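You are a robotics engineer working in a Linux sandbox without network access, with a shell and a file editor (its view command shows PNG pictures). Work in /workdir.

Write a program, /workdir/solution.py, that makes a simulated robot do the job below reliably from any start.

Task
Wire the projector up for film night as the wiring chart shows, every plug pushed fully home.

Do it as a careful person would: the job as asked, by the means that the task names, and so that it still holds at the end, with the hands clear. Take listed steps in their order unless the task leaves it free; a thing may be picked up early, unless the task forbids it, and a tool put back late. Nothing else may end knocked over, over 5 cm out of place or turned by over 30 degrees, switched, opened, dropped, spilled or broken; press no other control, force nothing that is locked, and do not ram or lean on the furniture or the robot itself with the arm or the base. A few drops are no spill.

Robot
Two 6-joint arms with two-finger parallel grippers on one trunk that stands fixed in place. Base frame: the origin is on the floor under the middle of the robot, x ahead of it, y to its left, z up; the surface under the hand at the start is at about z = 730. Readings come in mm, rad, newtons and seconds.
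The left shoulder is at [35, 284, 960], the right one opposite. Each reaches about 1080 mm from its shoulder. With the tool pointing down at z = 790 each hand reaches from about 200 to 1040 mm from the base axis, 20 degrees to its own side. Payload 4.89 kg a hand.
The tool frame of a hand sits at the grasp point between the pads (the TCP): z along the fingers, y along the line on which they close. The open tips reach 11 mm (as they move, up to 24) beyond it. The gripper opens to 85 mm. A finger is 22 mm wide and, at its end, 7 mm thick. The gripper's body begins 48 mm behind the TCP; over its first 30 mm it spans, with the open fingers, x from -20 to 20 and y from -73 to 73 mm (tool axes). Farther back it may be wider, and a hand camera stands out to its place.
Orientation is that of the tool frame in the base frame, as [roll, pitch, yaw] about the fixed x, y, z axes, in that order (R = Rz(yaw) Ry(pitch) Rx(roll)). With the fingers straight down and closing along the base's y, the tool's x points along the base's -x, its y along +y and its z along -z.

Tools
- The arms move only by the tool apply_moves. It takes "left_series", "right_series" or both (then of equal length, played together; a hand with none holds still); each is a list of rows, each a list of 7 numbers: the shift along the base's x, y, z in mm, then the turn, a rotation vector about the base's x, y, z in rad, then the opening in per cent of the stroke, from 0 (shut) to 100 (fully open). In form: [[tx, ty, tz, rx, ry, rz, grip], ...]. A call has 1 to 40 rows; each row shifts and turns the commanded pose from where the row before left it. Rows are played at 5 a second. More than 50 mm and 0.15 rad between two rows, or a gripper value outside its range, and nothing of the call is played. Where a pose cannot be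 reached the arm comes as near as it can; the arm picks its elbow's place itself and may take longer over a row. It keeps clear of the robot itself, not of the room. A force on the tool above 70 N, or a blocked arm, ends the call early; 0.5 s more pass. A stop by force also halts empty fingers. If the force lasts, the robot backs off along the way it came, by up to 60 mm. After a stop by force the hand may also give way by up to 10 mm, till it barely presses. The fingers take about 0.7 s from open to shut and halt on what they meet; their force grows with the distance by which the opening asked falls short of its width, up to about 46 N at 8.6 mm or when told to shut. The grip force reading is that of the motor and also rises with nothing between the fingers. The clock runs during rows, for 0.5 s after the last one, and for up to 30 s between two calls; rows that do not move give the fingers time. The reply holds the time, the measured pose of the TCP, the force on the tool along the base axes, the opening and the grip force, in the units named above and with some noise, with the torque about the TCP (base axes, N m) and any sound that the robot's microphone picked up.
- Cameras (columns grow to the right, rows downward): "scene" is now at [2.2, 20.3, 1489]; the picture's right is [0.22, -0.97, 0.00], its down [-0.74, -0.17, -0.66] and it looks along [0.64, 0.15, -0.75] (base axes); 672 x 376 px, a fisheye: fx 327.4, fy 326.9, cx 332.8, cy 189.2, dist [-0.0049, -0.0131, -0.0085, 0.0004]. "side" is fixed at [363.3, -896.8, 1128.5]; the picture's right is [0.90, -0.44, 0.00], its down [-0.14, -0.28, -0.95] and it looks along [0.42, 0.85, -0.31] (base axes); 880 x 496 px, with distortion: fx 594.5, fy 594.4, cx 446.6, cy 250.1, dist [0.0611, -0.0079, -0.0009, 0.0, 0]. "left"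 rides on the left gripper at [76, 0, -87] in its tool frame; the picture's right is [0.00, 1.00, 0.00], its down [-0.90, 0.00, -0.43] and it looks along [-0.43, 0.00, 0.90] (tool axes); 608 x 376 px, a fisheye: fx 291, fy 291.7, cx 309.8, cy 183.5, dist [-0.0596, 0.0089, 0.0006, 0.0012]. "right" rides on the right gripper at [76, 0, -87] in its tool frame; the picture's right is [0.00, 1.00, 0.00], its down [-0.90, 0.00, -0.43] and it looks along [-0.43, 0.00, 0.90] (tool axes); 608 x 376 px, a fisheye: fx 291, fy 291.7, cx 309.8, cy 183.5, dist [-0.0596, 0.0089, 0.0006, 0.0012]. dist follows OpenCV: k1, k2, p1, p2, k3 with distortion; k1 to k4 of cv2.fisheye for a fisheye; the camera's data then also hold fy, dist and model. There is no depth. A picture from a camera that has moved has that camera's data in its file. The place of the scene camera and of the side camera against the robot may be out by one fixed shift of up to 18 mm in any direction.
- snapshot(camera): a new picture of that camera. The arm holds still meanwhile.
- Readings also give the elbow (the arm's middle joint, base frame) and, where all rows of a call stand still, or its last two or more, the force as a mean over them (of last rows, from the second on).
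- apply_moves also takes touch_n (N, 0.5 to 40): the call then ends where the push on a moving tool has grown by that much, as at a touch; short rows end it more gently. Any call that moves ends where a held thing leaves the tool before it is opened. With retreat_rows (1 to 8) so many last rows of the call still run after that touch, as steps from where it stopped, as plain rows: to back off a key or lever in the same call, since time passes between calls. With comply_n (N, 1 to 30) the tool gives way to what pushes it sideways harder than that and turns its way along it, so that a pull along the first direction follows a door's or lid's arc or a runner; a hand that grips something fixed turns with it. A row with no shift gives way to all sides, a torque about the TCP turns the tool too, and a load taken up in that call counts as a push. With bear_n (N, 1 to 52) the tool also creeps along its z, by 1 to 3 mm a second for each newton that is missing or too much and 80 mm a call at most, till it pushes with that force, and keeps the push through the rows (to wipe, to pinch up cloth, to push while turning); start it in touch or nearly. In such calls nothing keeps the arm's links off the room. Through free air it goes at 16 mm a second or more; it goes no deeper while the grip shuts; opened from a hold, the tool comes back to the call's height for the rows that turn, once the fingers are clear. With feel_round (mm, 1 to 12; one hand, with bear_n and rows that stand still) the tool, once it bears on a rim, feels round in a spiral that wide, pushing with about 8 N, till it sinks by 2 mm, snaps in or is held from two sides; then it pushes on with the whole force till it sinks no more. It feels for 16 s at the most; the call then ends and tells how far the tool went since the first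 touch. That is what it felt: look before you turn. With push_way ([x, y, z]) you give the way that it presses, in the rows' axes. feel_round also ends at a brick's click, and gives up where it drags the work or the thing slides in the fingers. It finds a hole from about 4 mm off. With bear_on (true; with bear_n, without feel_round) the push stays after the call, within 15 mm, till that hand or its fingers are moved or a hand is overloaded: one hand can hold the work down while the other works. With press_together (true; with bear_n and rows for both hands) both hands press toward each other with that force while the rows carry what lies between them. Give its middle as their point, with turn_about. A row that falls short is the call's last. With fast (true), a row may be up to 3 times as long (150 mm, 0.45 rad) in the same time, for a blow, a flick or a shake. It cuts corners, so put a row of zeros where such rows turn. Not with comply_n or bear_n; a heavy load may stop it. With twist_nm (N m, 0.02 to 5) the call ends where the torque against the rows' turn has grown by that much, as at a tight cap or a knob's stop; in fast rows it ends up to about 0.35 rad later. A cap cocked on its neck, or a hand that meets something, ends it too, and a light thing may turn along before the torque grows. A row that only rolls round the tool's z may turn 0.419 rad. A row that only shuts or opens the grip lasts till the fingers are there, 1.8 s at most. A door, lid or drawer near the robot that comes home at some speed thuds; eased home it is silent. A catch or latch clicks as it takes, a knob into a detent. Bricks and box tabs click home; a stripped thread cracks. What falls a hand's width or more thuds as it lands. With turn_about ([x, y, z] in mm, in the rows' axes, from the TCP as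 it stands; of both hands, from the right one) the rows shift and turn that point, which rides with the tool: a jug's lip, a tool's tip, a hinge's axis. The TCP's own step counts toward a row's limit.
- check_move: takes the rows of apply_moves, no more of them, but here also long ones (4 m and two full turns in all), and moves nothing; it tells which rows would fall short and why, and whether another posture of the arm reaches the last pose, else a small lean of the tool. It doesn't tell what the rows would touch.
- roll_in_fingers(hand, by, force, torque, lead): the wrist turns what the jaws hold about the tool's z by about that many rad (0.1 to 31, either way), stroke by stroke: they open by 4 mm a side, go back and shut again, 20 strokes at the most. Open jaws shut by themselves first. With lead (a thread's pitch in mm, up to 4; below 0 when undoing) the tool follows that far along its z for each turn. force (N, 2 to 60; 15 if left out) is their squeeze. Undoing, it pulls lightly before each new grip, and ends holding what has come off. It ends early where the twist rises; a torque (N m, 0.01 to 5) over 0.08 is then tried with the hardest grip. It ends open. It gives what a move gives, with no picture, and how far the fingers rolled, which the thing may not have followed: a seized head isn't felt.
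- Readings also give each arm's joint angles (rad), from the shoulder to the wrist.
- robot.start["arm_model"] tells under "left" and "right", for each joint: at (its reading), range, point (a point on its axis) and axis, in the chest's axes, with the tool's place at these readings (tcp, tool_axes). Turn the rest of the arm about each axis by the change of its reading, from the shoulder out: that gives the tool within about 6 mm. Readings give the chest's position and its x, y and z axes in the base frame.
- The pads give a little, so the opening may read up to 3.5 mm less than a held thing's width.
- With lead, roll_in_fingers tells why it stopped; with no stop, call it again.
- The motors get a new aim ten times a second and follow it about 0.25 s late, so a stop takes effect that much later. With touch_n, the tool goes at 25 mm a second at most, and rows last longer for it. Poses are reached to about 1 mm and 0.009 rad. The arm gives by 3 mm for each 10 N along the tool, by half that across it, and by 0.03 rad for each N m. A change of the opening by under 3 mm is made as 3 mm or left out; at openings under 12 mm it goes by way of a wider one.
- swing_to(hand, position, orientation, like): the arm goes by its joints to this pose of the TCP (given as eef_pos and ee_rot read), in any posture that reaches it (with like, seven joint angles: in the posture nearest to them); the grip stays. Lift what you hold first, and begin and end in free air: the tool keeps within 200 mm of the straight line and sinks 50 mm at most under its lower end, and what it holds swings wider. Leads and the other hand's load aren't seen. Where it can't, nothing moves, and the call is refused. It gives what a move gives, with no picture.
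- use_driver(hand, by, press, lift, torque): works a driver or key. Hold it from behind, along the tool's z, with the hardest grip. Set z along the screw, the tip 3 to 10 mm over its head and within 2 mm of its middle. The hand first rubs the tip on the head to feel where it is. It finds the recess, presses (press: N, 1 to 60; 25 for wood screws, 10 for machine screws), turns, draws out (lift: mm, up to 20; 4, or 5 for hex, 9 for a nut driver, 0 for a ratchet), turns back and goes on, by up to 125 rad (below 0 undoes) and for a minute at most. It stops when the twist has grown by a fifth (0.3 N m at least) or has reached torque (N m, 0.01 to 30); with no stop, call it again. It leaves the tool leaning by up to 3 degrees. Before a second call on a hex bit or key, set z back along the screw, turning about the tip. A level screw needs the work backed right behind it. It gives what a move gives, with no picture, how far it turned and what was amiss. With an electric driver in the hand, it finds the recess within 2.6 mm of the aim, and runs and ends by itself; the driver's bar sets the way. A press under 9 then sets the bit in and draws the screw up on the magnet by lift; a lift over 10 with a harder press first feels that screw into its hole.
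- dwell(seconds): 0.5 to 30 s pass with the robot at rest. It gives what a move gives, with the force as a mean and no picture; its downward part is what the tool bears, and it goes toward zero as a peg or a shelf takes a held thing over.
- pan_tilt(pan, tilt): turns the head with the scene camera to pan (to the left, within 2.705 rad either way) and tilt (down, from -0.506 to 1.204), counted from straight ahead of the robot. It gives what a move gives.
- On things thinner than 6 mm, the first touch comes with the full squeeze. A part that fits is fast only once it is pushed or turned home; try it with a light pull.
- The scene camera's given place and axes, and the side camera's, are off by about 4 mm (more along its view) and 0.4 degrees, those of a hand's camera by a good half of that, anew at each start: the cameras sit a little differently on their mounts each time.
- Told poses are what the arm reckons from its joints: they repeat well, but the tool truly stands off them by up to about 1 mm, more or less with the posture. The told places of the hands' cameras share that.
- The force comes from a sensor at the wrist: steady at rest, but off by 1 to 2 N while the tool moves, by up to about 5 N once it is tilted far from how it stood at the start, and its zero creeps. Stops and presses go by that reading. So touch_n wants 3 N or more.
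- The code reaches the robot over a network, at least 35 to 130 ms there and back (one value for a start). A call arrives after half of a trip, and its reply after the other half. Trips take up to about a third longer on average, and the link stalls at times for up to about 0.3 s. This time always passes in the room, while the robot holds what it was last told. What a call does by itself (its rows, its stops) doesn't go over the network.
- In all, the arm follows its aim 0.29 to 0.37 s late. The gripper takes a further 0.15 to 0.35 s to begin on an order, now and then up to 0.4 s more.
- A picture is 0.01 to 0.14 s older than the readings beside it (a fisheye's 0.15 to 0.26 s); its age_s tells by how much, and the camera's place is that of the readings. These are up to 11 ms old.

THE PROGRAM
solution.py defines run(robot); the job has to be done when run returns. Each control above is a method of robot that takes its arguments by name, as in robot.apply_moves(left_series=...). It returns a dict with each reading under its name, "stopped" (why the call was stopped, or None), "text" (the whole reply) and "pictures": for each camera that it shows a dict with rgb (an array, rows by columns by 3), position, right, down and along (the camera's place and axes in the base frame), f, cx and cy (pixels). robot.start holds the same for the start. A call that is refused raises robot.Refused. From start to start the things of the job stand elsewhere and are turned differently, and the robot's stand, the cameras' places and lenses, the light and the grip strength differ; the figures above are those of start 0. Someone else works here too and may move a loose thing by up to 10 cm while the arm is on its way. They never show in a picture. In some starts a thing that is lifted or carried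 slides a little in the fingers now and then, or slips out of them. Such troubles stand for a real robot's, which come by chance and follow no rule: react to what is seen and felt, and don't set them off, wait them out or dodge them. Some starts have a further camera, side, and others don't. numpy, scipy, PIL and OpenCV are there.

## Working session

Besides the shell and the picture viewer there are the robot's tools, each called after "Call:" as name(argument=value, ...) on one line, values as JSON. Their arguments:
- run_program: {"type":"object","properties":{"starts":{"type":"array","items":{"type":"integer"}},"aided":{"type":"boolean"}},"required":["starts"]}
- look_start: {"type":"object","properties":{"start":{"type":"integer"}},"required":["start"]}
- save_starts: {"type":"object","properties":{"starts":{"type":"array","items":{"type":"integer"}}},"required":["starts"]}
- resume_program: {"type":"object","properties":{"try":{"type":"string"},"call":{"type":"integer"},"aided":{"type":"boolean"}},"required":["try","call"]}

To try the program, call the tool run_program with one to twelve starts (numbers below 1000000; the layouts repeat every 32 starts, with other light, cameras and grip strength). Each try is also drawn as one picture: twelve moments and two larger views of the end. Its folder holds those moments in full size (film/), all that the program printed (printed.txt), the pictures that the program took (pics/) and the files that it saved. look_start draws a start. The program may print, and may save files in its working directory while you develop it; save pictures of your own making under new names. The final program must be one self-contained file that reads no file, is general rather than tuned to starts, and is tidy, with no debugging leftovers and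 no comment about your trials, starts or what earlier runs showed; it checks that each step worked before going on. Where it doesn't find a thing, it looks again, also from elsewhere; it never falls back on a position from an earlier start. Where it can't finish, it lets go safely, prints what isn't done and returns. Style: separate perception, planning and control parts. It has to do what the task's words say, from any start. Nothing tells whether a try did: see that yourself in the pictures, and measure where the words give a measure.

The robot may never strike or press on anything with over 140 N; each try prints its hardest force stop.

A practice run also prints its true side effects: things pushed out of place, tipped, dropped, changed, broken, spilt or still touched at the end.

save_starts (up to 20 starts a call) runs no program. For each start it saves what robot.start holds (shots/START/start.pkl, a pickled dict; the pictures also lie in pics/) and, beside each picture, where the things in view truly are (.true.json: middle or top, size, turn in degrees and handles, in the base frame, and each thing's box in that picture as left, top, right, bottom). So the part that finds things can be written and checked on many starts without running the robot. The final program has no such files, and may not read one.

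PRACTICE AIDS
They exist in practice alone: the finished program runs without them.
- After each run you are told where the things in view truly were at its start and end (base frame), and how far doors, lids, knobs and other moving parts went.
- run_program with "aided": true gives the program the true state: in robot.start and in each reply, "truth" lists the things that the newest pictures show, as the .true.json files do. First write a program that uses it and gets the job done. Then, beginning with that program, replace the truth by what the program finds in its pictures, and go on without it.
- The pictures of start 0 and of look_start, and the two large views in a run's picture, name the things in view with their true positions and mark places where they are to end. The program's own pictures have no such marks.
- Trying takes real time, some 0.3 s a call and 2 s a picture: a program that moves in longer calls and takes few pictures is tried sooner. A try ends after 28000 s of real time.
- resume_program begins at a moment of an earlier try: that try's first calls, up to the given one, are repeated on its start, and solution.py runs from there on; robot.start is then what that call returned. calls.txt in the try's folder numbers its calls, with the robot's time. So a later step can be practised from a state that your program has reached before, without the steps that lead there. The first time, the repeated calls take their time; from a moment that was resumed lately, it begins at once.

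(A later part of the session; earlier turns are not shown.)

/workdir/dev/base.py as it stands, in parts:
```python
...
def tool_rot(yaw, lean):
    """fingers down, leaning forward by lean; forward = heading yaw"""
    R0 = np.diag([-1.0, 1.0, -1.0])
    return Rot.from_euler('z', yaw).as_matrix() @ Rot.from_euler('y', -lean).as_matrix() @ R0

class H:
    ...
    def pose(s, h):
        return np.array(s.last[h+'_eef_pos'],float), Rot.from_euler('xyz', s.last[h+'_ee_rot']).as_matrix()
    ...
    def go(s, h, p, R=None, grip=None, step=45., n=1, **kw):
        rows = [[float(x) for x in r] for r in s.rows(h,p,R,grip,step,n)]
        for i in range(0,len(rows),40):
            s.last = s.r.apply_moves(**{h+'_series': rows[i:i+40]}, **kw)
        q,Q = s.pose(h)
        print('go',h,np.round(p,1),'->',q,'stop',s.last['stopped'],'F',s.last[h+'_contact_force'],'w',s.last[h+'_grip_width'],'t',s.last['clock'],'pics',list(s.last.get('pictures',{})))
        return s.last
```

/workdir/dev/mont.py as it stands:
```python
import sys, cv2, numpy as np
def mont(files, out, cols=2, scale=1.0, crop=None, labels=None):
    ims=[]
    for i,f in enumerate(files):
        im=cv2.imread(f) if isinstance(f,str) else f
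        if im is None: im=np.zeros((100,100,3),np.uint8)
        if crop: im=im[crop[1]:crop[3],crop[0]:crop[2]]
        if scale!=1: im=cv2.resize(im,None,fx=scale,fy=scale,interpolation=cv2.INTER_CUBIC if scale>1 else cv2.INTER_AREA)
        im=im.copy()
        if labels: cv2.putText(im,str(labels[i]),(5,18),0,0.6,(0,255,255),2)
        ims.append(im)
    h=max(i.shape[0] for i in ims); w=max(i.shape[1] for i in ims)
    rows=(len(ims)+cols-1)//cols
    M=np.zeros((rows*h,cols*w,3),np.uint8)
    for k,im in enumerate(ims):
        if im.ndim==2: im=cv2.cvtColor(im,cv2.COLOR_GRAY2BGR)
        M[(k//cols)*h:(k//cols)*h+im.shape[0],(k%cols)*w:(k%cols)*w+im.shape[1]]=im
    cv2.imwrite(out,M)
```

View /workdir/view/a.png

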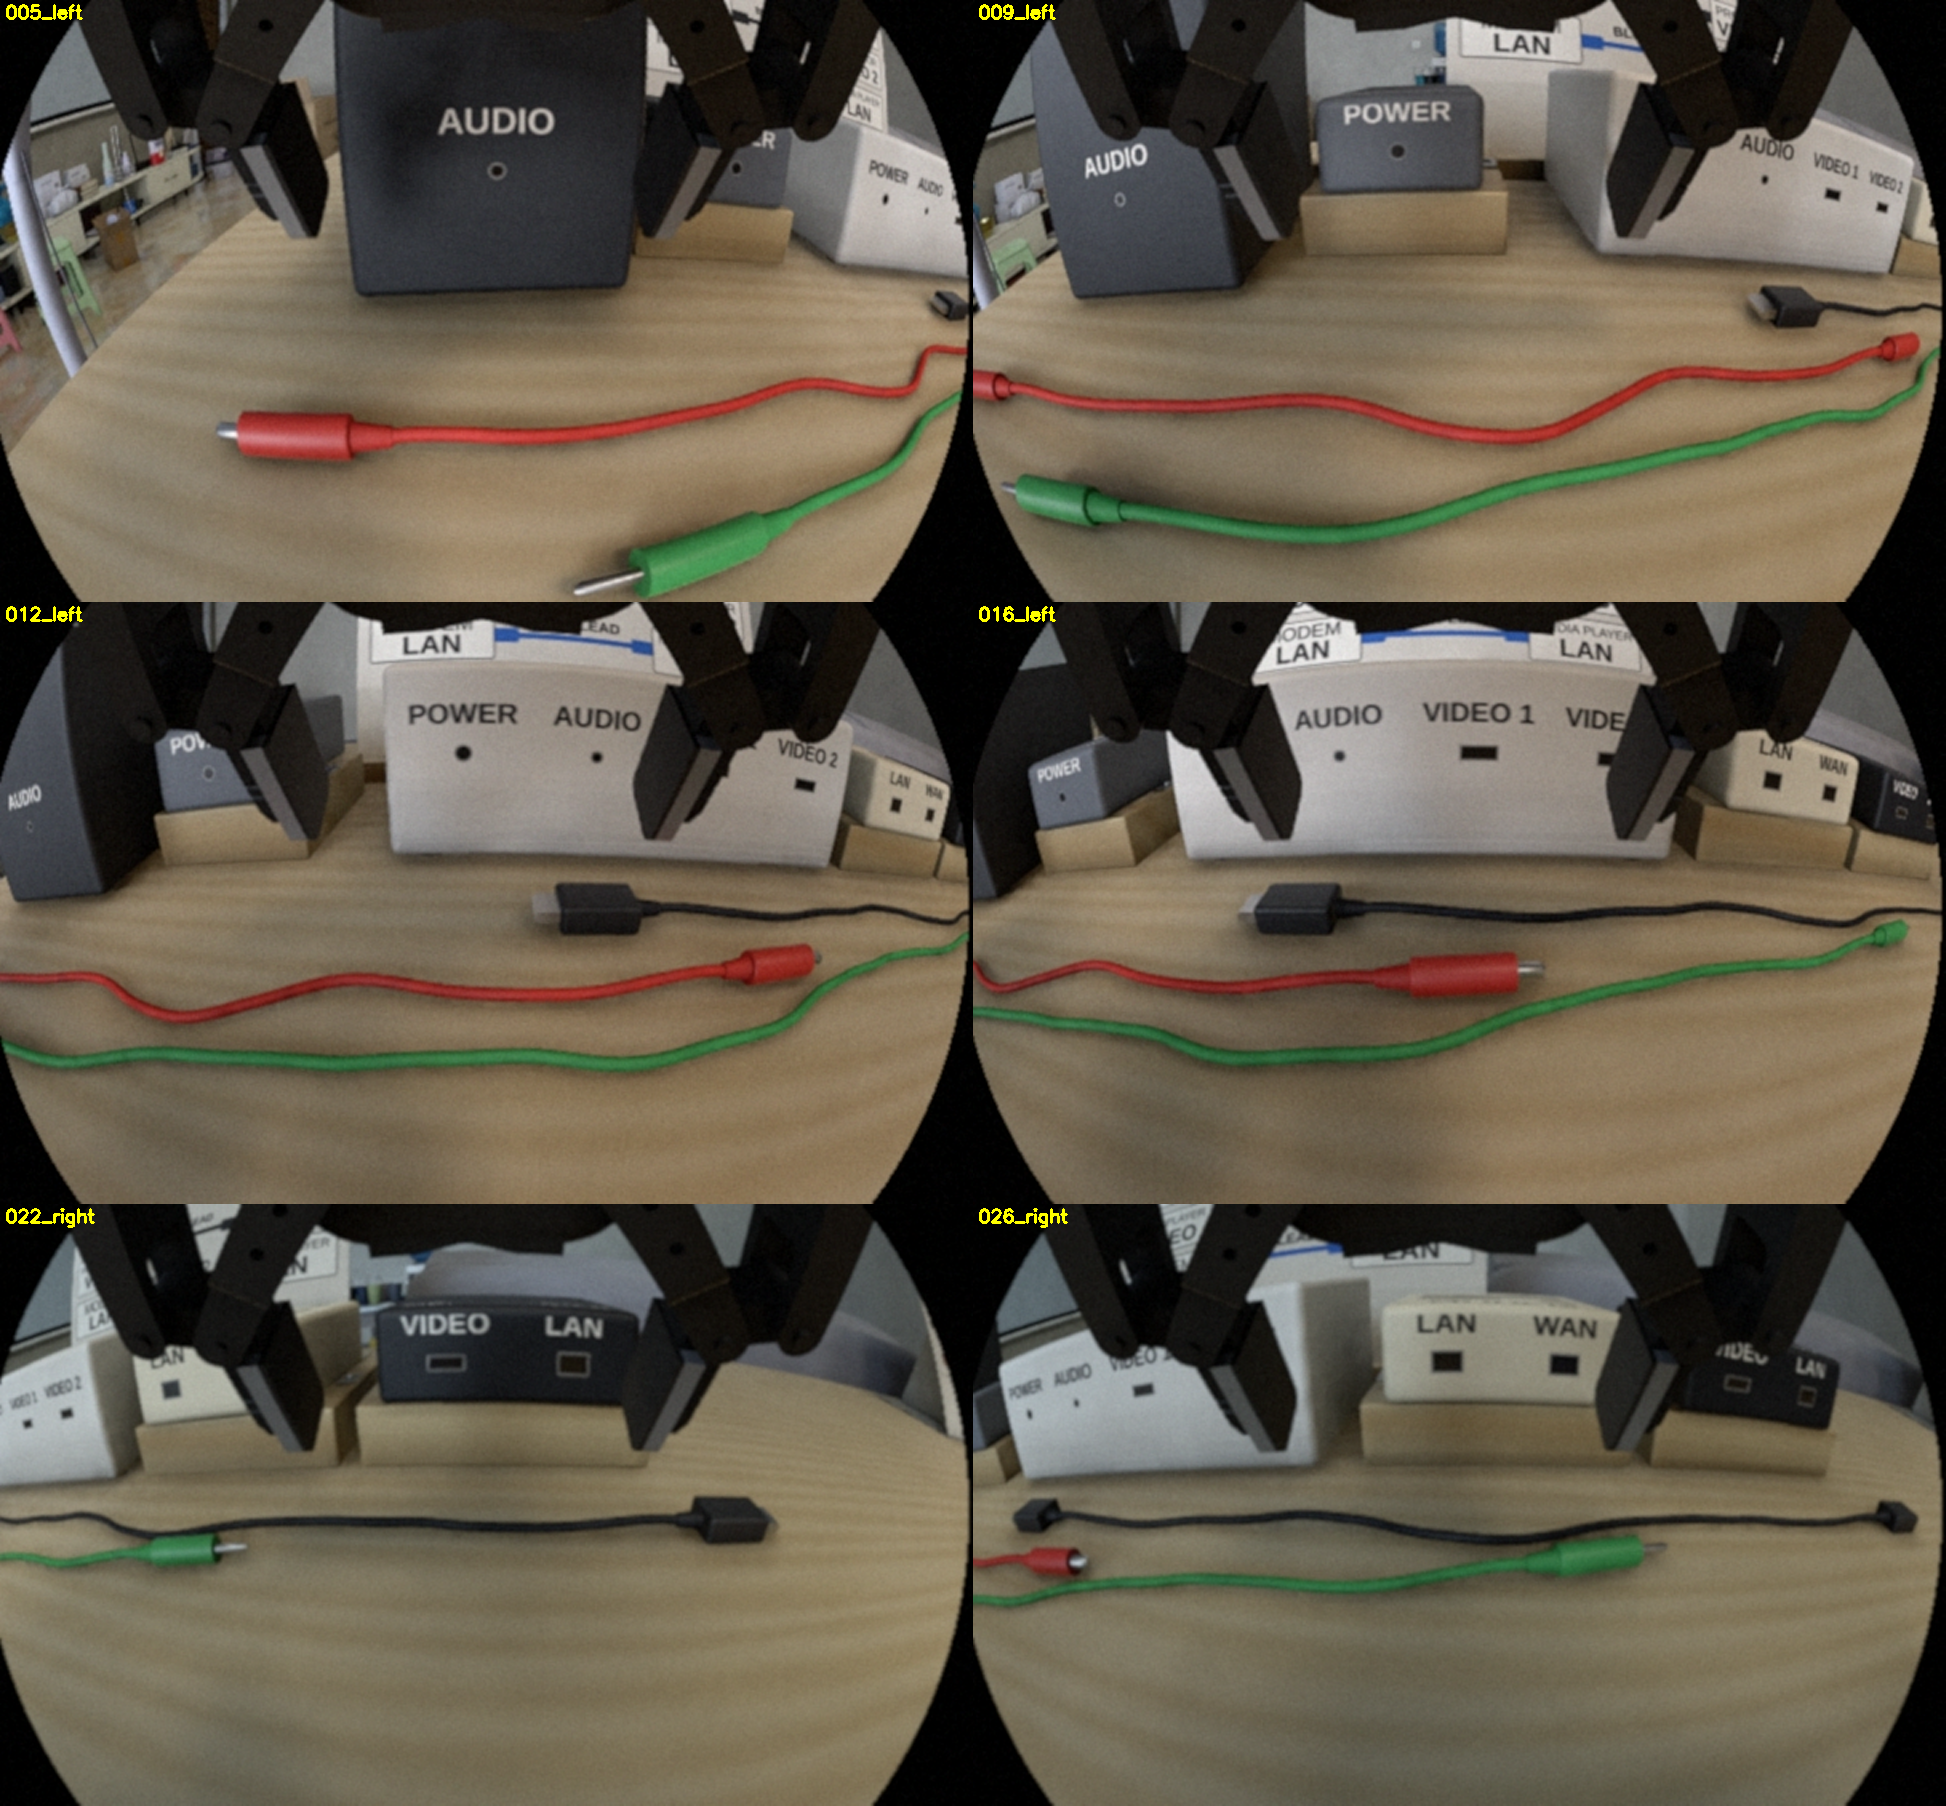

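View /workdir/view/b.png

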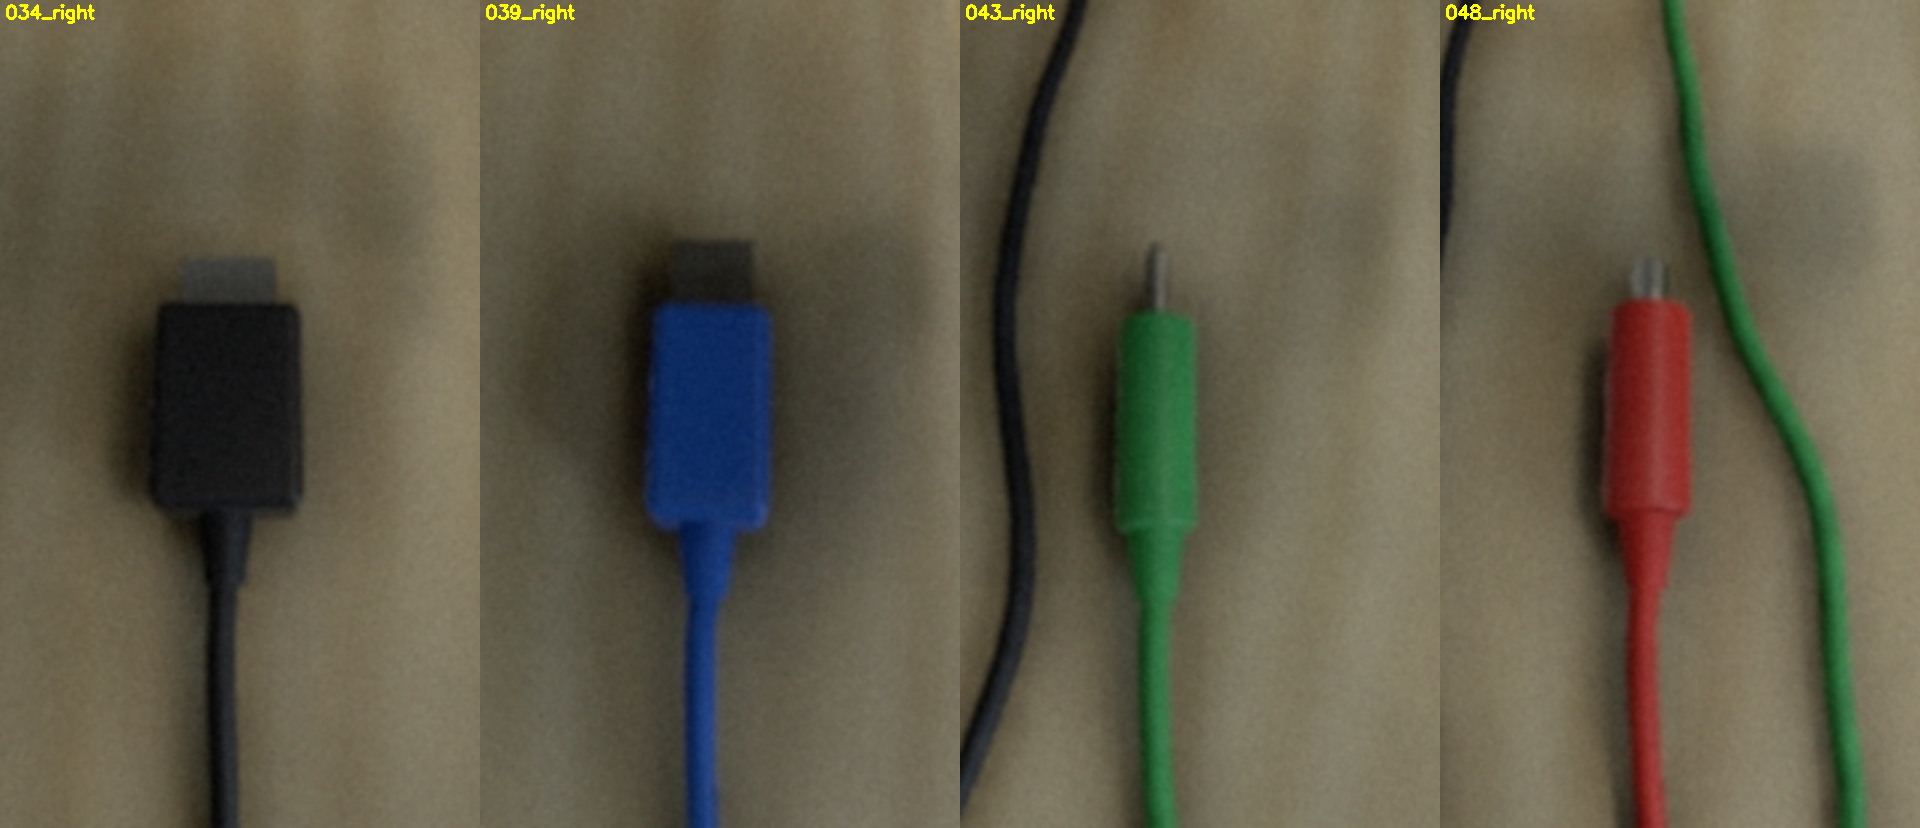

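```bash
cd /workdir; cat > dev/cam.py <<'E'
import numpy as np, cv2, json
class Cam:
    def __init__(s, d, rgb=None):
        s.p=np.array(d['position'],float); R=np.array([d['right'],d['down'],d['along']],float)
        u,_,v=np.linalg.svd(R); s.R=u@v
        s.f=d['f']; s.fy=d.get('fy',d['f']); s.cx=d['cx']; s.cy=d['cy']; s.k=np.array(d.get('dist',[0]*5),float); s.fish=d.get('model')=='fisheye'
        s.rgb=d.get('rgb') if rgb is None else rgb
    @staticmethod
    def load(base):
        return Cam(json.load(open(base+'.json')), cv2.imread(base+'.png')[:,:,::-1].copy())
    def proj(s,P):
        q=(np.asarray(P,float)-s.p)@s.R.T
        r=np.hypot(q[...,0],q[...,1])+1e-12
        if s.fish:
            t=np.arctan2(r,q[...,2]); t2=t*t
            d=t*(1+t2*(s.k[0]+t2*(s.k[1]+t2*(s.k[2]+t2*s.k[3]))))/r
            x,y=q[...,0]*d,q[...,1]*d
        else:
            a,b=q[...,0]/q[...,2],q[...,1]/q[...,2]; r2=a*a+b*b; k=s.k
            g=1+r2*(k[0]+r2*(k[1]+r2*k[4]))
            x=a*g+2*k[2]*a*b+k[3]*(r2+2*a*a); y=b*g+k[2]*(r2+2*b*b)+2*k[3]*a*b
        return np.stack([s.f*x+s.cx,s.fy*y+s.cy],-1)
    def ray(s,uv):
        uv=np.asarray(uv,float); x=(uv[...,0]-s.cx)/s.f; y=(uv[...,1]-s.cy)/s.fy
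        rd=np.hypot(x,y)+1e-12; t=rd.copy()
        for _ in range(20):
            t2=t*t; t=rd/(1+t2*(s.k[0]+t2*(s.k[1]+t2*(s.k[2]+t2*s.k[3]))))
        d=np.stack([x/rd*np.sin(t),y/rd*np.sin(t),np.cos(t)],-1)
        return d@s.R
    def warp(s,o,ex,ey,w,h,res):
        """o: centre, ex: picture right, ey: picture down"""
        a=(np.arange(int(w/res))-(int(w/res)-1)/2)*res; b=(np.arange(int(h/res))-(int(h/res)-1)/2)*res
        P=np.array(o,float)+a[None,:,None]*np.array(ex,float)+b[:,None,None]*np.array(ey,float)
        uv=s.proj(P).astype(np.float32)
        return cv2.remap(s.rgb,uv[...,0],uv[...,1],cv2.INTER_CUBIC)
def tri(obs):
    A=np.zeros((3,3)); b=np.zeros(3)
    for c,uv in obs:
        d=c.ray(uv); M=np.eye(3)-np.outer(d,d); A+=M; b+=M@c.p
    X=np.linalg.solve(A,b)
    return X,[np.round(c.proj(X)-uv,1) for c,uv in obs]
E
cat > /tmp/m.py <<'E'
import sys; sys.path.insert(0,'dev')
from cam import *
P='runs/003_start0/pics/'
fs=['005_left','009_left','012_left','016_left','022_right','026_right']
C=[Cam.load(P+f) for f in fs]
def o(x,y):
    k=(y//602)*2+x//973; x%=973; y%=602
    return C[k],np.array([607-((x+.5)/1.6-.5),375-((y+.5)/1.6-.5)])
for n,pts in dict(spk=[(497,171),(1120,200),(31,827)],ps=[(1397,151),(736,168),(209,773),(1062,798)],pp=[(463,752),(886,199)],pa=[(597,757),(1339,756),(1765,180),(927,211)],v1=[(1479,752),(1833,194)],v2=[(805,785),(1882,207)],lan=[(1446,1361),(171,1389)],lanl=[(896,805),(1772,780)],wan=[(930,815),(1829,793)],mv=[(446,1363),(1738,1384)],ml=[(573,1364),(1807,1396)]).items():
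    X,e=tri([o(*p) for p in pts]); print(n,X.round(1),e)
E
python3 /tmp/m.py; fc-list | head -20; python3 -c "
from PIL import ImageFont, features; print(ImageFont.load_default(20).getname(), features.check('freetype2'))"
```

```text
spk [835.6 273.  780.4] [array([ 0.4, -2. ]), array([-1. ,  0.2]), array([0.7, 1. ])]
ps [876.7 153.  781. ] [array([-0.4, -0.2]), array([ 0.1, -1.8]), array([0.7, 0.7]), array([-0.2,  1. ])]
pp [873.3  25.6 782.5] [array([0. , 1.1]), array([ 0.1, -0.8])]
pa [872.4 -32.3 782.1] [array([-0.3,  0.5]), array([0.2, 0.7]), array([-0.1,  0.4]), array([ 0.2, -1.1])]
v1 [871.6 -92.2 782.2] [array([-0. ,  0.2]), array([ 0. , -0.1])]
v2 [ 870.9 -152.2  782.3] [array([-0. ,  0.2]), array([ 0. , -0.2])]
lan [ 881.5 -247.9  778.1] [array([-0. , -0.8]), array([0. , 0.7])]
lanl [ 871.7 -246.6  783.4] [array([-0. ,  0.1]), array([ 0. , -0.1])]
wan [ 870.1 -295.7  783.6] [array([-0.,  0.]), array([ 0., -0.])]
mv [ 879.3 -396.9  778.9] [array([0. , 0.9]), array([ 0. , -0.7])]
ml [ 879.  -452.6  779.6] [array([-0.,  1.]), array([ 0.1, -0.8])]
('Aileron', 'Regular') Truebash: fc-list: command not found
```

```bash
cd /workdir; cat > /tmp/m.py <<'E'
import sys; sys.path.insert(0,'dev')
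from cam import *
from mont import mont
P='runs/003_start0/pics/'
ims=[]
for f,c,yaw in (('034_right',(822,-512,736),-90),('039_right',(639,-390,737),-91),('043_right',(801,-301,735.5),-82),('048_right',(786,-82,736),-86)):
    C=Cam.load(P+f); a=np.radians(yaw); ax=np.array([np.cos(a),np.sin(a),0]); rt=np.array([np.sin(a),-np.cos(a),0])
    im=C.warp(c,rt,-ax,40,80,0.1)[:,:,::-1].copy()
    im=np.clip(im*1.6,0,255).astype(np.uint8)
    for k in range(0,800,50): cv2.line(im,(0,k),(30,k),(255,255,255),1); cv2.putText(im,str(40-k//10),(32,k+4),0,0.4,(255,255,255))
    cv2.line(im,(200,0),(200,60),(255,255,255),1)
    ims.append(im)
mont(ims,'view/a.png',4)
ims=[]
for f,c,yaw in (('005_left',(835.6,273,780.4),4),('009_left',(876.7,153,781),0),('012_left',(873,-3,782),-1),('016_left',(872,-92,782),-1),('026_right',(881,-272,778),-1),('022_right',(879,-425,779),-1)):
    C=Cam.load(P+f); a=np.radians(yaw); rt=np.array([np.sin(a),-np.cos(a),0])
    im=C.warp(np.array(c)+[0,0,5],rt,[0,0,-1],130,60,0.2)[:,:,::-1].copy()
    ims.append(im)
mont(ims,'view/b.png',3)
E
python3 /tmp/m.py
```

```text
(no output)
```

View /workdir/view/a.png

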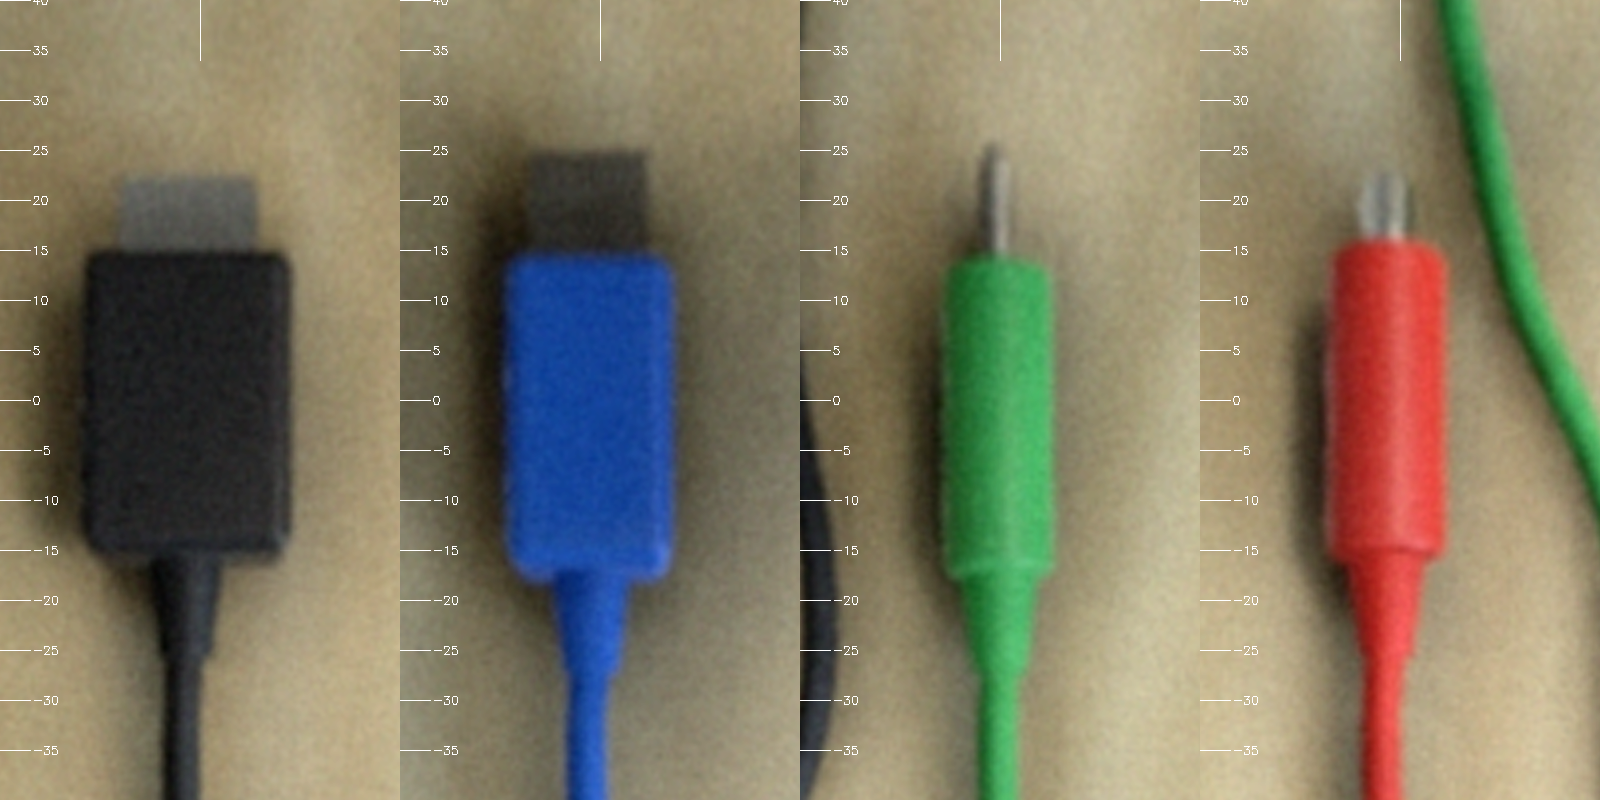

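View /workdir/view/b.png

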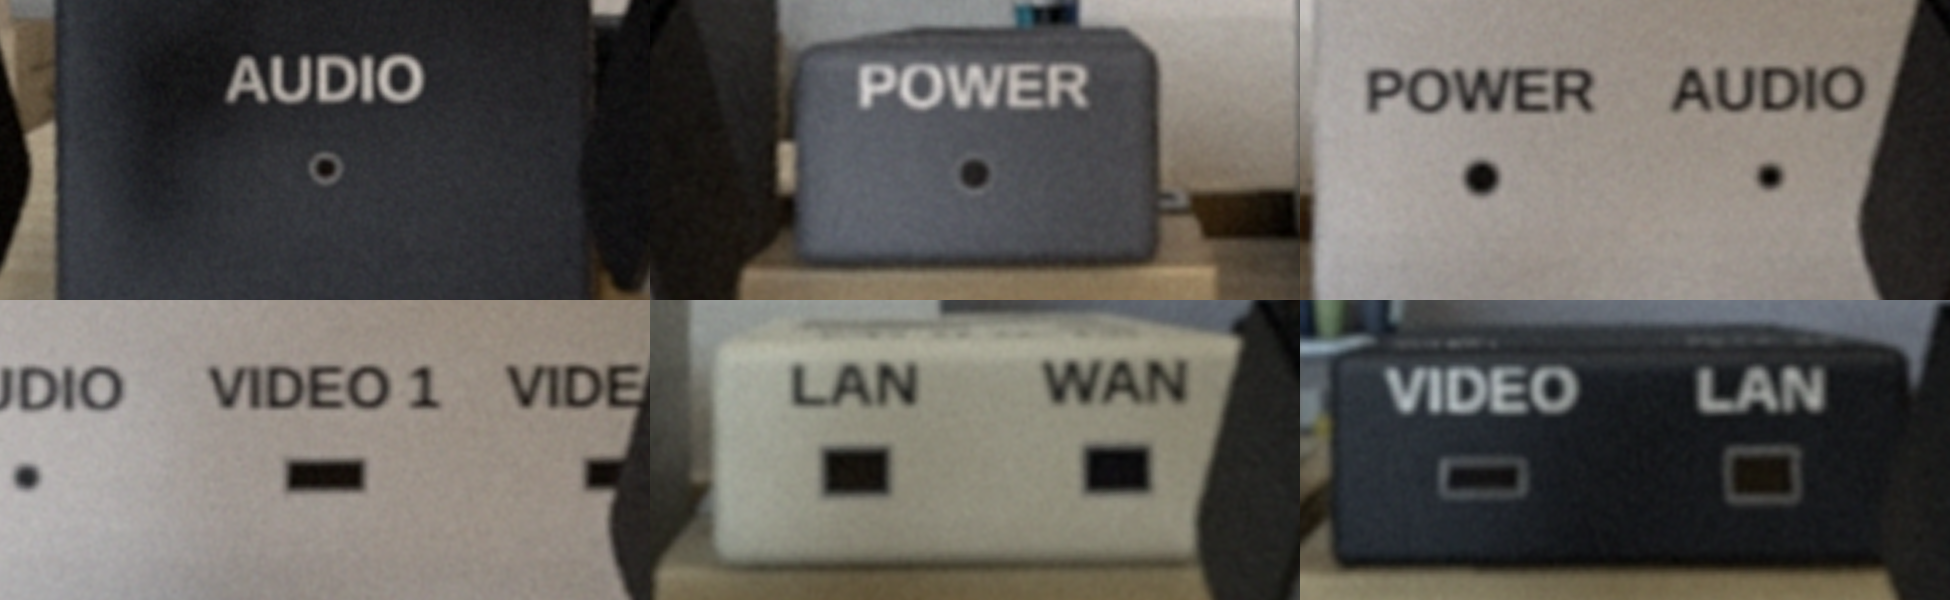

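```bash
cd /workdir; cat dev/base.py > solution.py; cat >> solution.py <<'E'

def run(robot):
    h=H(robot)
    d=np.radians
    log=[]
    def snap(hand):
        robot.snapshot(camera=hand)
        log.append((hand,h.pose(hand),h.last[hand+'_grip_width']))
    h.go('right',[600,-500,1000],tool_rot(0,0))
    tgt=np.array([872,-62,790.])
    def views(hand,yaws):
        for yaw,lean,dist,aim,roll in [(0,15,230,0,0),(yaws[0],15,200,0,0),(yaws[0],35,200,-10,0),(0,40,170,0,0),(yaws[1],35,200,-10,0),(yaws[1],10,200,0,0),(0,0,200,5,25),(0,20,200,-10,-25),(0,15,170,12,0),(0,15,280,-20,0)]:
            R=tool_rot(d(yaw),d(lean))@Rot.from_euler('z',d(roll)).as_matrix()
            a=d(lean+25.5+aim); look=np.array([np.sin(a)*np.cos(d(yaw)),np.sin(a)*np.sin(d(yaw)),-np.cos(a)])
            cam=tgt-look*dist
            p=cam-R@np.array([76,0,-87.])
            if p[0]>850 and p[2]<860: p[0]=850-abs(yaw)*0.8-abs(roll)*0.8
            h.go(hand,p,R); snap(hand)
    h.go('left',[750,-60,950],tool_rot(0,d(15)))
    views('left',(-35,25))
    h.go('left',[700,100,950],tool_rot(0,0))
    for g in (100,30,14):
        h.go('left',[690,120,770],tool_rot(0,0),grip=g,n=5); snap('left')
        h.go('left',[690,120,735],tool_rot(0,0),step=3,touch_n=4)
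        h.go('left',[690,120,790],tool_rot(0,0))
    h.go('left',[650,350,950],tool_rot(0,0),grip=100)
    h.go('right',[750,-60,950],tool_rot(0,d(15)))
    views('right',(35,-25))
    h.go('right',[700,-200,950],tool_rot(0,0))
    h.go('right',[700,-200,770],tool_rot(0,0),grip=14,n=5); snap('right')
    h.go('right',[700,-200,735],tool_rot(0,0),step=3,touch_n=4)
    h.go('right',[650,-300,950],tool_rot(0,0),grip=100)
    pickle.dump(log,open('log.pkl','wb'))
E
```

```text
(no output)
```

Call:
run_program(starts=[0])

```text
start 0: the program ran to its end; ended at 69 s after 62 calls; force stops 0; side effects: none; picture: runs/004_start0/film.png
truly, at the start (base frame, mm): red lead middle [774.0, 122.0, 733.0]; red plug middle [758.0, 326.0, 736.0], turned 4.0 degrees; red plug middle [786.0, -82.0, 736.0], turned -176.0 degrees; green lead middle [763.0, -32.0, 733.0]; green plug middle [721.0, 237.0, 735.0], turned 8.0 degrees; green plug middle [801.0, -301.0, 735.0], turned -172.0 degrees; black lead middle [825.0, -268.0, 733.0]; black plug middle [825.0, -23.0, 736.0], turned 0.0 degrees; black plug middle [822.0, -512.0, 736.0], turned 180.0 degrees; blue lead middle [644.0, -184.0, 733.0]; blue plug middle [645.0, 23.0, 737.0], turned -1.0 degrees; blue plug middle [639.0, -390.0, 737.0], turned 179.0 degrees; loudspeaker middle [916.0, 280.0, 806.0], turned -86.0 degrees
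truly, at the end (base frame, mm): red lead middle [774.0, 122.0, 733.0]; red plug middle [758.0, 326.0, 736.0], turned 4.0 degrees; red plug middle [786.0, -82.0, 736.0], turned -176.0 degrees; green lead middle [763.0, -32.0, 733.0]; green plug middle [721.0, 237.0, 735.0], turned 8.0 degrees; green plug middle [801.0, -301.0, 735.0], turned -172.0 degrees; black lead middle [825.0, -268.0, 733.0]; black plug middle [825.0, -23.0, 736.0], turned 0.0 degrees; black plug middle [822.0, -512.0, 736.0], turned 180.0 degrees; blue lead middle [644.0, -184.0, 733.0]; blue plug middle [645.0, 23.0, 737.0], turned -1.0 degrees; blue plug middle [639.0, -390.0, 737.0], turned 179.0 degrees; loudspeaker middle [916.0, 280.0, 806.0], turned -86.0 degrees; projector middle [962.0, -64.0, 776.0], turned -91.0 degrees
the force on the tool changed by as much as was asked; the commanded pose now lies on the row's line, as far along as the tool got F [-0.6, 0.4, 1.3] w 25.2 t 31.1 pics []
go left [690 120 790] -> [689.1 120.1 790.1] stop None F [-0.3, 0.7, -0.4] w 25.5 t 32.0 pics []
go left [690 120 770] -> [690.2 120.4 769.4] stop None F [-0.3, 0.5, 0.3] w 11.7 t 33.7 pics []
go left [690 120 735] -> [690.6 120.2 754.1] stop stopped in row 8 (left hand): the force on the tool changed by as much as was asked; the commanded pose now lies on the row's line, as far along as the tool got F [-0.2, 0.4, 2.0] w 11.2 t 35.9 pics []
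go left [690 120 790] -> [689.3 119.9 789.8] stop None F [-0.2, 0.0, -0.4] w 11.7 t 36.8 pics []
go left [650 350 950] -> [650.2 350.5 950.1] stop None F [-0.4, -0.2, 0.2] w 85.3 t 38.9 pics []
go right [750 -60 950] -> [750.4 -61.2 950.6] stop None F [0.5, 0.2, 0.1] w 85.3 t 42.7 pics []
go right [818.6 -62.  900.5] -> [818.1 -61.7 901. ] stop None F [-0.2, 0.4, 0.4] w 85.3 t 44.7 pics []
go right [844.2 -81.5 877.7] -> [844.5 -81.5 877.3] stop None F [0.9, 0.3, 0.2] w 85.3 t 46.5 pics []
go right [837.5 -86.2 889.5] -> [837.1 -86.4 890.1] stop None F [2.3, 1.2, 0.3] w 85.3 t 47.9 pics []
go right [831.4 -62.  842.7] -> [832.1 -61.7 842.3] stop None F [0.5, 1.3, 1.0] w 85.3 t 49.8 pics []
go right [833.8 -44.2 889.5] -> [834.6 -43.8 888.8] stop None F [-0.5, 0.6, 0.2] w 85.3 t 52.3 pics []
go right [848.3 -50.9 880.3] -> [847.7 -51.2 880.2] stop None F [-0.3, 0.3, 0.5] w 85.3 t 53.8 pics []
go right [839.4 -94.1 875.3] -> [839.5 -94.  875.9] stop None F [0.3, 0.3, -0.1] w 85.3 t 55.0 pics []
go right [850.3 -29.9 894.6] -> [849.9 -30.1 894.8] stop None F [0.7, 0.3, 0.4] w 85.3 t 57.1 pics []
go right [833.1 -62.  829.1] -> [833.3 -62.  828.9] stop None F [0.3, 0.7, 1.0] w 85.3 t 59.6 pics []
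go right [869.9 -62.  987.9] -> [868.9 -61.4 989.2] stop None F [0.4, 0.6, 0.5] w 85.3 t 61.3 pics []
go right [ 700 -200  950] -> [ 699.9 -200.6  949.6] stop None F [0.1, -0.4, 0.3] w 85.3 t 63.1 pics []
go right [ 700 -200  770] -> [ 700.1 -199.5  770.5] stop None F [0.1, 0.1, 0.5] w 12.0 t 64.9 pics []
go right [ 700 -200  735] -> [ 700.1 -199.6  753.7] stop stopped in row 8 (right hand): the force on the tool changed by as much as was asked; the commanded pose now lies on the row's line, as far along as the tool got F [0.1, -0.3, 0.9] w 12.0 t 67.1 pics []
go right [ 650 -300  950] -> [ 649.8 -299.7  949.9] stop None F [-0.5, -0.6, 0.2] w 85.3 t 69.0 pics []
```

```bash
cd /workdir; grep "735\]" runs/004_start0/printed.txt | cut -c1-70; ls runs/004_start0 runs/004_start0/pics | tr '\n' ' ' | sed 's/[0-9a-z_]*json//g'; python3 -c "
import sys,cv2,glob; sys.path.insert(0,'dev')
from mont import mont
fs=sorted(glob.glob('runs/004_start0/pics/*left.png'))[1:]
mont([cv2.imread(f)[::-1,::-1] for f in fs],'view/a.png',4,scale=0.75,labels=[f[-12:] for f in fs])
"
```

```text
go left [690 120 735] -> [690.2 119.6 740.8] stop stopped in row 12 (l
go left [690 120 735] -> [690.5 120.  753.6] stop stopped in row 8 (le
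go left [690 120 735] -> [690.6 120.2 754.1] stop stopped in row 8 (le
go right [ 700 -200  735] -> [ 700.1 -199.6  753.7] stop stopped in ro
runs/004_start0: calls.txt film film.png log.pkl pics printed.txt solution.py  runs/004_start0/pics: 000_left. 000_left.png 000_right. 000_right.png 000_scene. 000_scene.png 000_side. 000_side.png 004_left. 004_left.png 007_left. 007_left.png 009_left. 009_left.png 011_left. 011_left.png 013_left. 013_left.png 016_left. 016_left.png 018_left. 018_left.png 020_left. 020_left.png 022_left. 022_left.png 025_left. 025_left.png 028_left. 028_left.png 033_left. 033_left.png 038_left. 038_left.png 046_right. 046_right.png 048_right. 048_right.png 051_right. 051_right.png 053_right. 053_right.png 055_right. 055_right.png 058_right. 058_right.png 060_right. 060_right.png 062_right. 062_right.png 065_right. 065_right.png 067_right. 067_right.png 071_right. 071_right.png 
```

View /workdir/view/a.png

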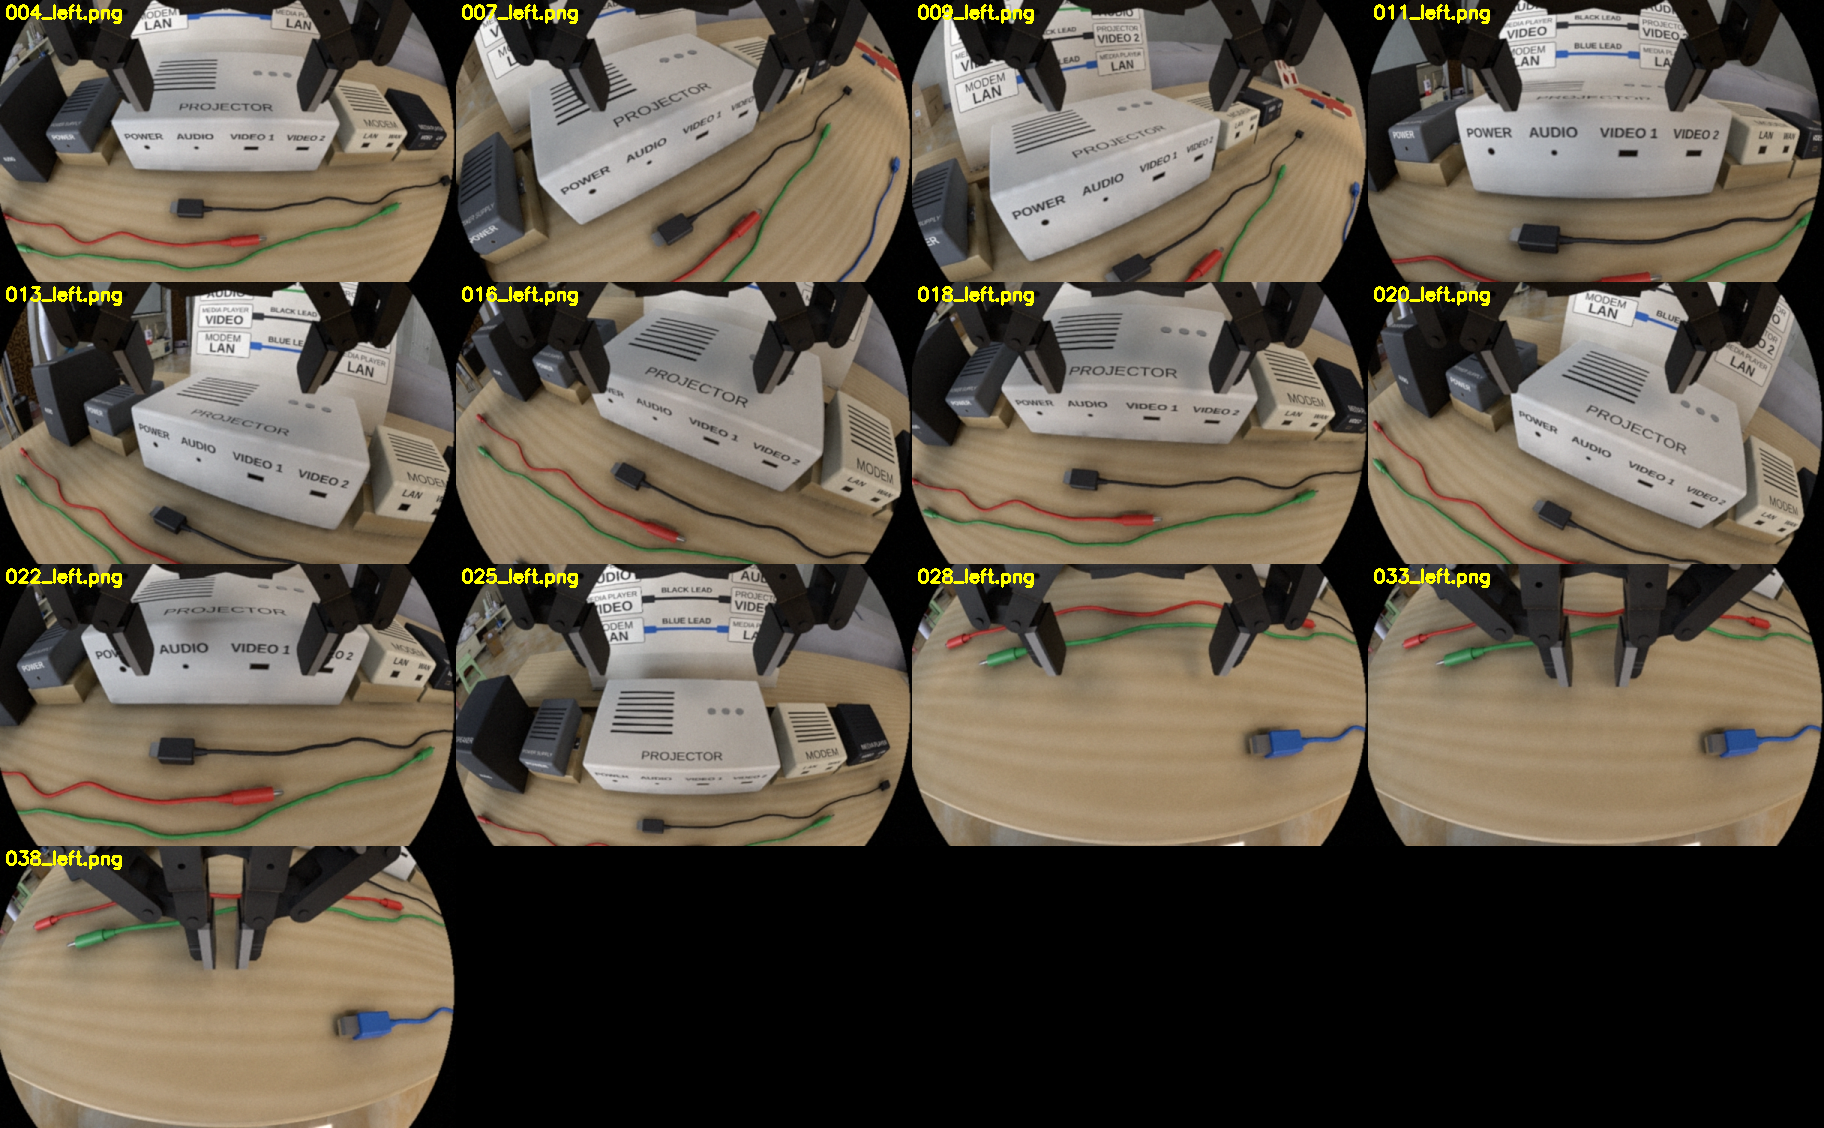

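```bash
cd /workdir; cat > /tmp/ba.py <<'E'
import sys,glob,copy; sys.path.insert(0,'dev')
from cam import *
from scipy.optimize import least_squares
from scipy.spatial.transform import Rotation as Rot
from scipy import ndimage as ni
np.set_printoptions(suppress=True,precision=2,linewidth=150)
def blob(C,X,ex,ey,w,h):
    X=np.array(X,float)
    for it,(W,Hh) in enumerate([(w+16,h+14),(w+8,h+8),(w+6,h+6)]):
        g=C.warp(X,ex,ey,W,Hh,0.2).astype(float).mean(2)
        b=np.median(np.r_[g[0],g[-1],g[:,0],g[:,-1]])
        if b<70: return None
        m=np.clip((b-g)/b-0.12,0,None)
        if m.sum()<20: return None
        l,n=ni.label(m>0); k=np.argmax(ni.sum(m,l,range(1,n+1)))+1; m=m*(l==k)
        cy,cx=ni.center_of_mass(m)
        X=X+(cx-(g.shape[1]-1)/2)*.2*np.array(ex)+(cy-(g.shape[0]-1)/2)*.2*np.array(ey)
    if m[0].any() or m[-1].any() or m[:,0].any() or m[:,-1].any(): return None
    return C.proj(X)
for hand in ('left','right'):
    fs=sorted(glob.glob(f'runs/004_start0/pics/*{hand}.png'))[1:11]
    Cs=[Cam.load(f[:-4]) for f in fs]
    X0=np.array([[877,26,780],[876,-32,780],[875,-92,780],[874,-152,780.]])
    obs=[]
    for i,C in enumerate(Cs):
        for j,X in enumerate(X0):
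            uv=blob(C,X,[0,-1,0],[0,0,-1],[6,4,15,15][j],6)
            if uv is not None: obs.append((i,j,uv))
    def model(p,mode):
        X=p[:12].reshape(4,3); out=[]
        for i,j,uv in obs:
            c=copy.copy(Cs[i])
            if mode>=1: c.p=c.p+p[12:15]@c.R; c.R=Rot.from_rotvec(p[15:18]*np.pi/180).as_matrix()@c.R
            if mode>=2: c.f*=1+p[18]/100; c.fy*=1+p[18]/100
            if mode>=3: c.cx+=p[19]; c.cy+=p[20]; c.k=c.k+[p[21]/100,0,0,0]
            out.append(c.proj(X[j])-uv)
        return np.r_[np.ravel(out),p[12:]*1e-3]
    for mode in range(4):
        r=least_squares(model,np.r_[X0.ravel(),np.zeros(10)],args=(mode,),loss='soft_l1',f_scale=0.3)
        e=r.fun[:-10]
        print(hand,mode,len(obs),'rms %.2f'%np.sqrt(np.mean(e**2)),r.x[12:],'\n   ',r.x[:12])
E
python3 /tmp/ba.py
```

```text
left 0 38 rms 0.67 [0. 0. 0. 0. 0. 0. 0. 0. 0. 0.] 
    [ 877.54   26.79  779.43  876.24  -32.38  779.96  874.82  -93.16  780.82  873.44 -153.55  781.49]
left 1 38 rms 0.54 [ 0.14 -0.52  1.5   0.29 -0.2  -0.1   0.    0.    0.    0.  ] 
    [ 877.45   26.71  780.69  876.28  -31.81  781.12  875.01  -92.    781.54  873.67 -151.76  782.02]
left 2 38 rms 0.54 [ 0.14 -0.51  1.47  0.29 -0.2  -0.1   0.02  0.    0.    0.  ] 
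    [ 877.45   26.71  780.68  876.28  -31.81  781.12  875.01  -92.    781.54  873.67 -151.76  782.01]
left 3 38 rms 0.54 [ 0.29 -0.59  1.16 -0.25 -0.5  -0.13  0.27  1.67 -2.93 -1.19] 
    [ 877.7    26.9   780.7   876.33  -31.76  781.22  875.07  -91.93  781.58  873.89 -152.04  781.95]
right 0 38 rms 0.58 [0. 0. 0. 0. 0. 0. 0. 0. 0. 0.] 
    [ 877.88   27.14  777.82  876.79  -30.98  778.29  875.73  -91.04  778.72  874.74 -151.26  779.02]
right 1 38 rms 0.36 [-2.48  1.88 -2.9   0.08 -0.46 -0.01  0.    0.    0.    0.  ] 
    [ 878.27   27.4   780.14  877.42  -31.37  780.47  876.63  -92.01  780.7   875.84 -152.56  780.86]
right 2 38 rms 0.36 [-2.48  1.88 -2.92  0.08 -0.46 -0.01  0.01  0.    0.    0.  ] 
    [ 878.27   27.4   780.14  877.42  -31.37  780.47  876.63  -92.01  780.7   875.84 -152.56  780.86]
right 3 38 rms 0.35 [-2.63  2.04 -2.97  0.74 -1.4  -0.05  0.11  4.43  3.59 -0.05] 
    [ 878.06   27.3   780.15  877.32  -31.35  780.57  876.61  -91.92  780.72  875.86 -152.55  780.62]
```

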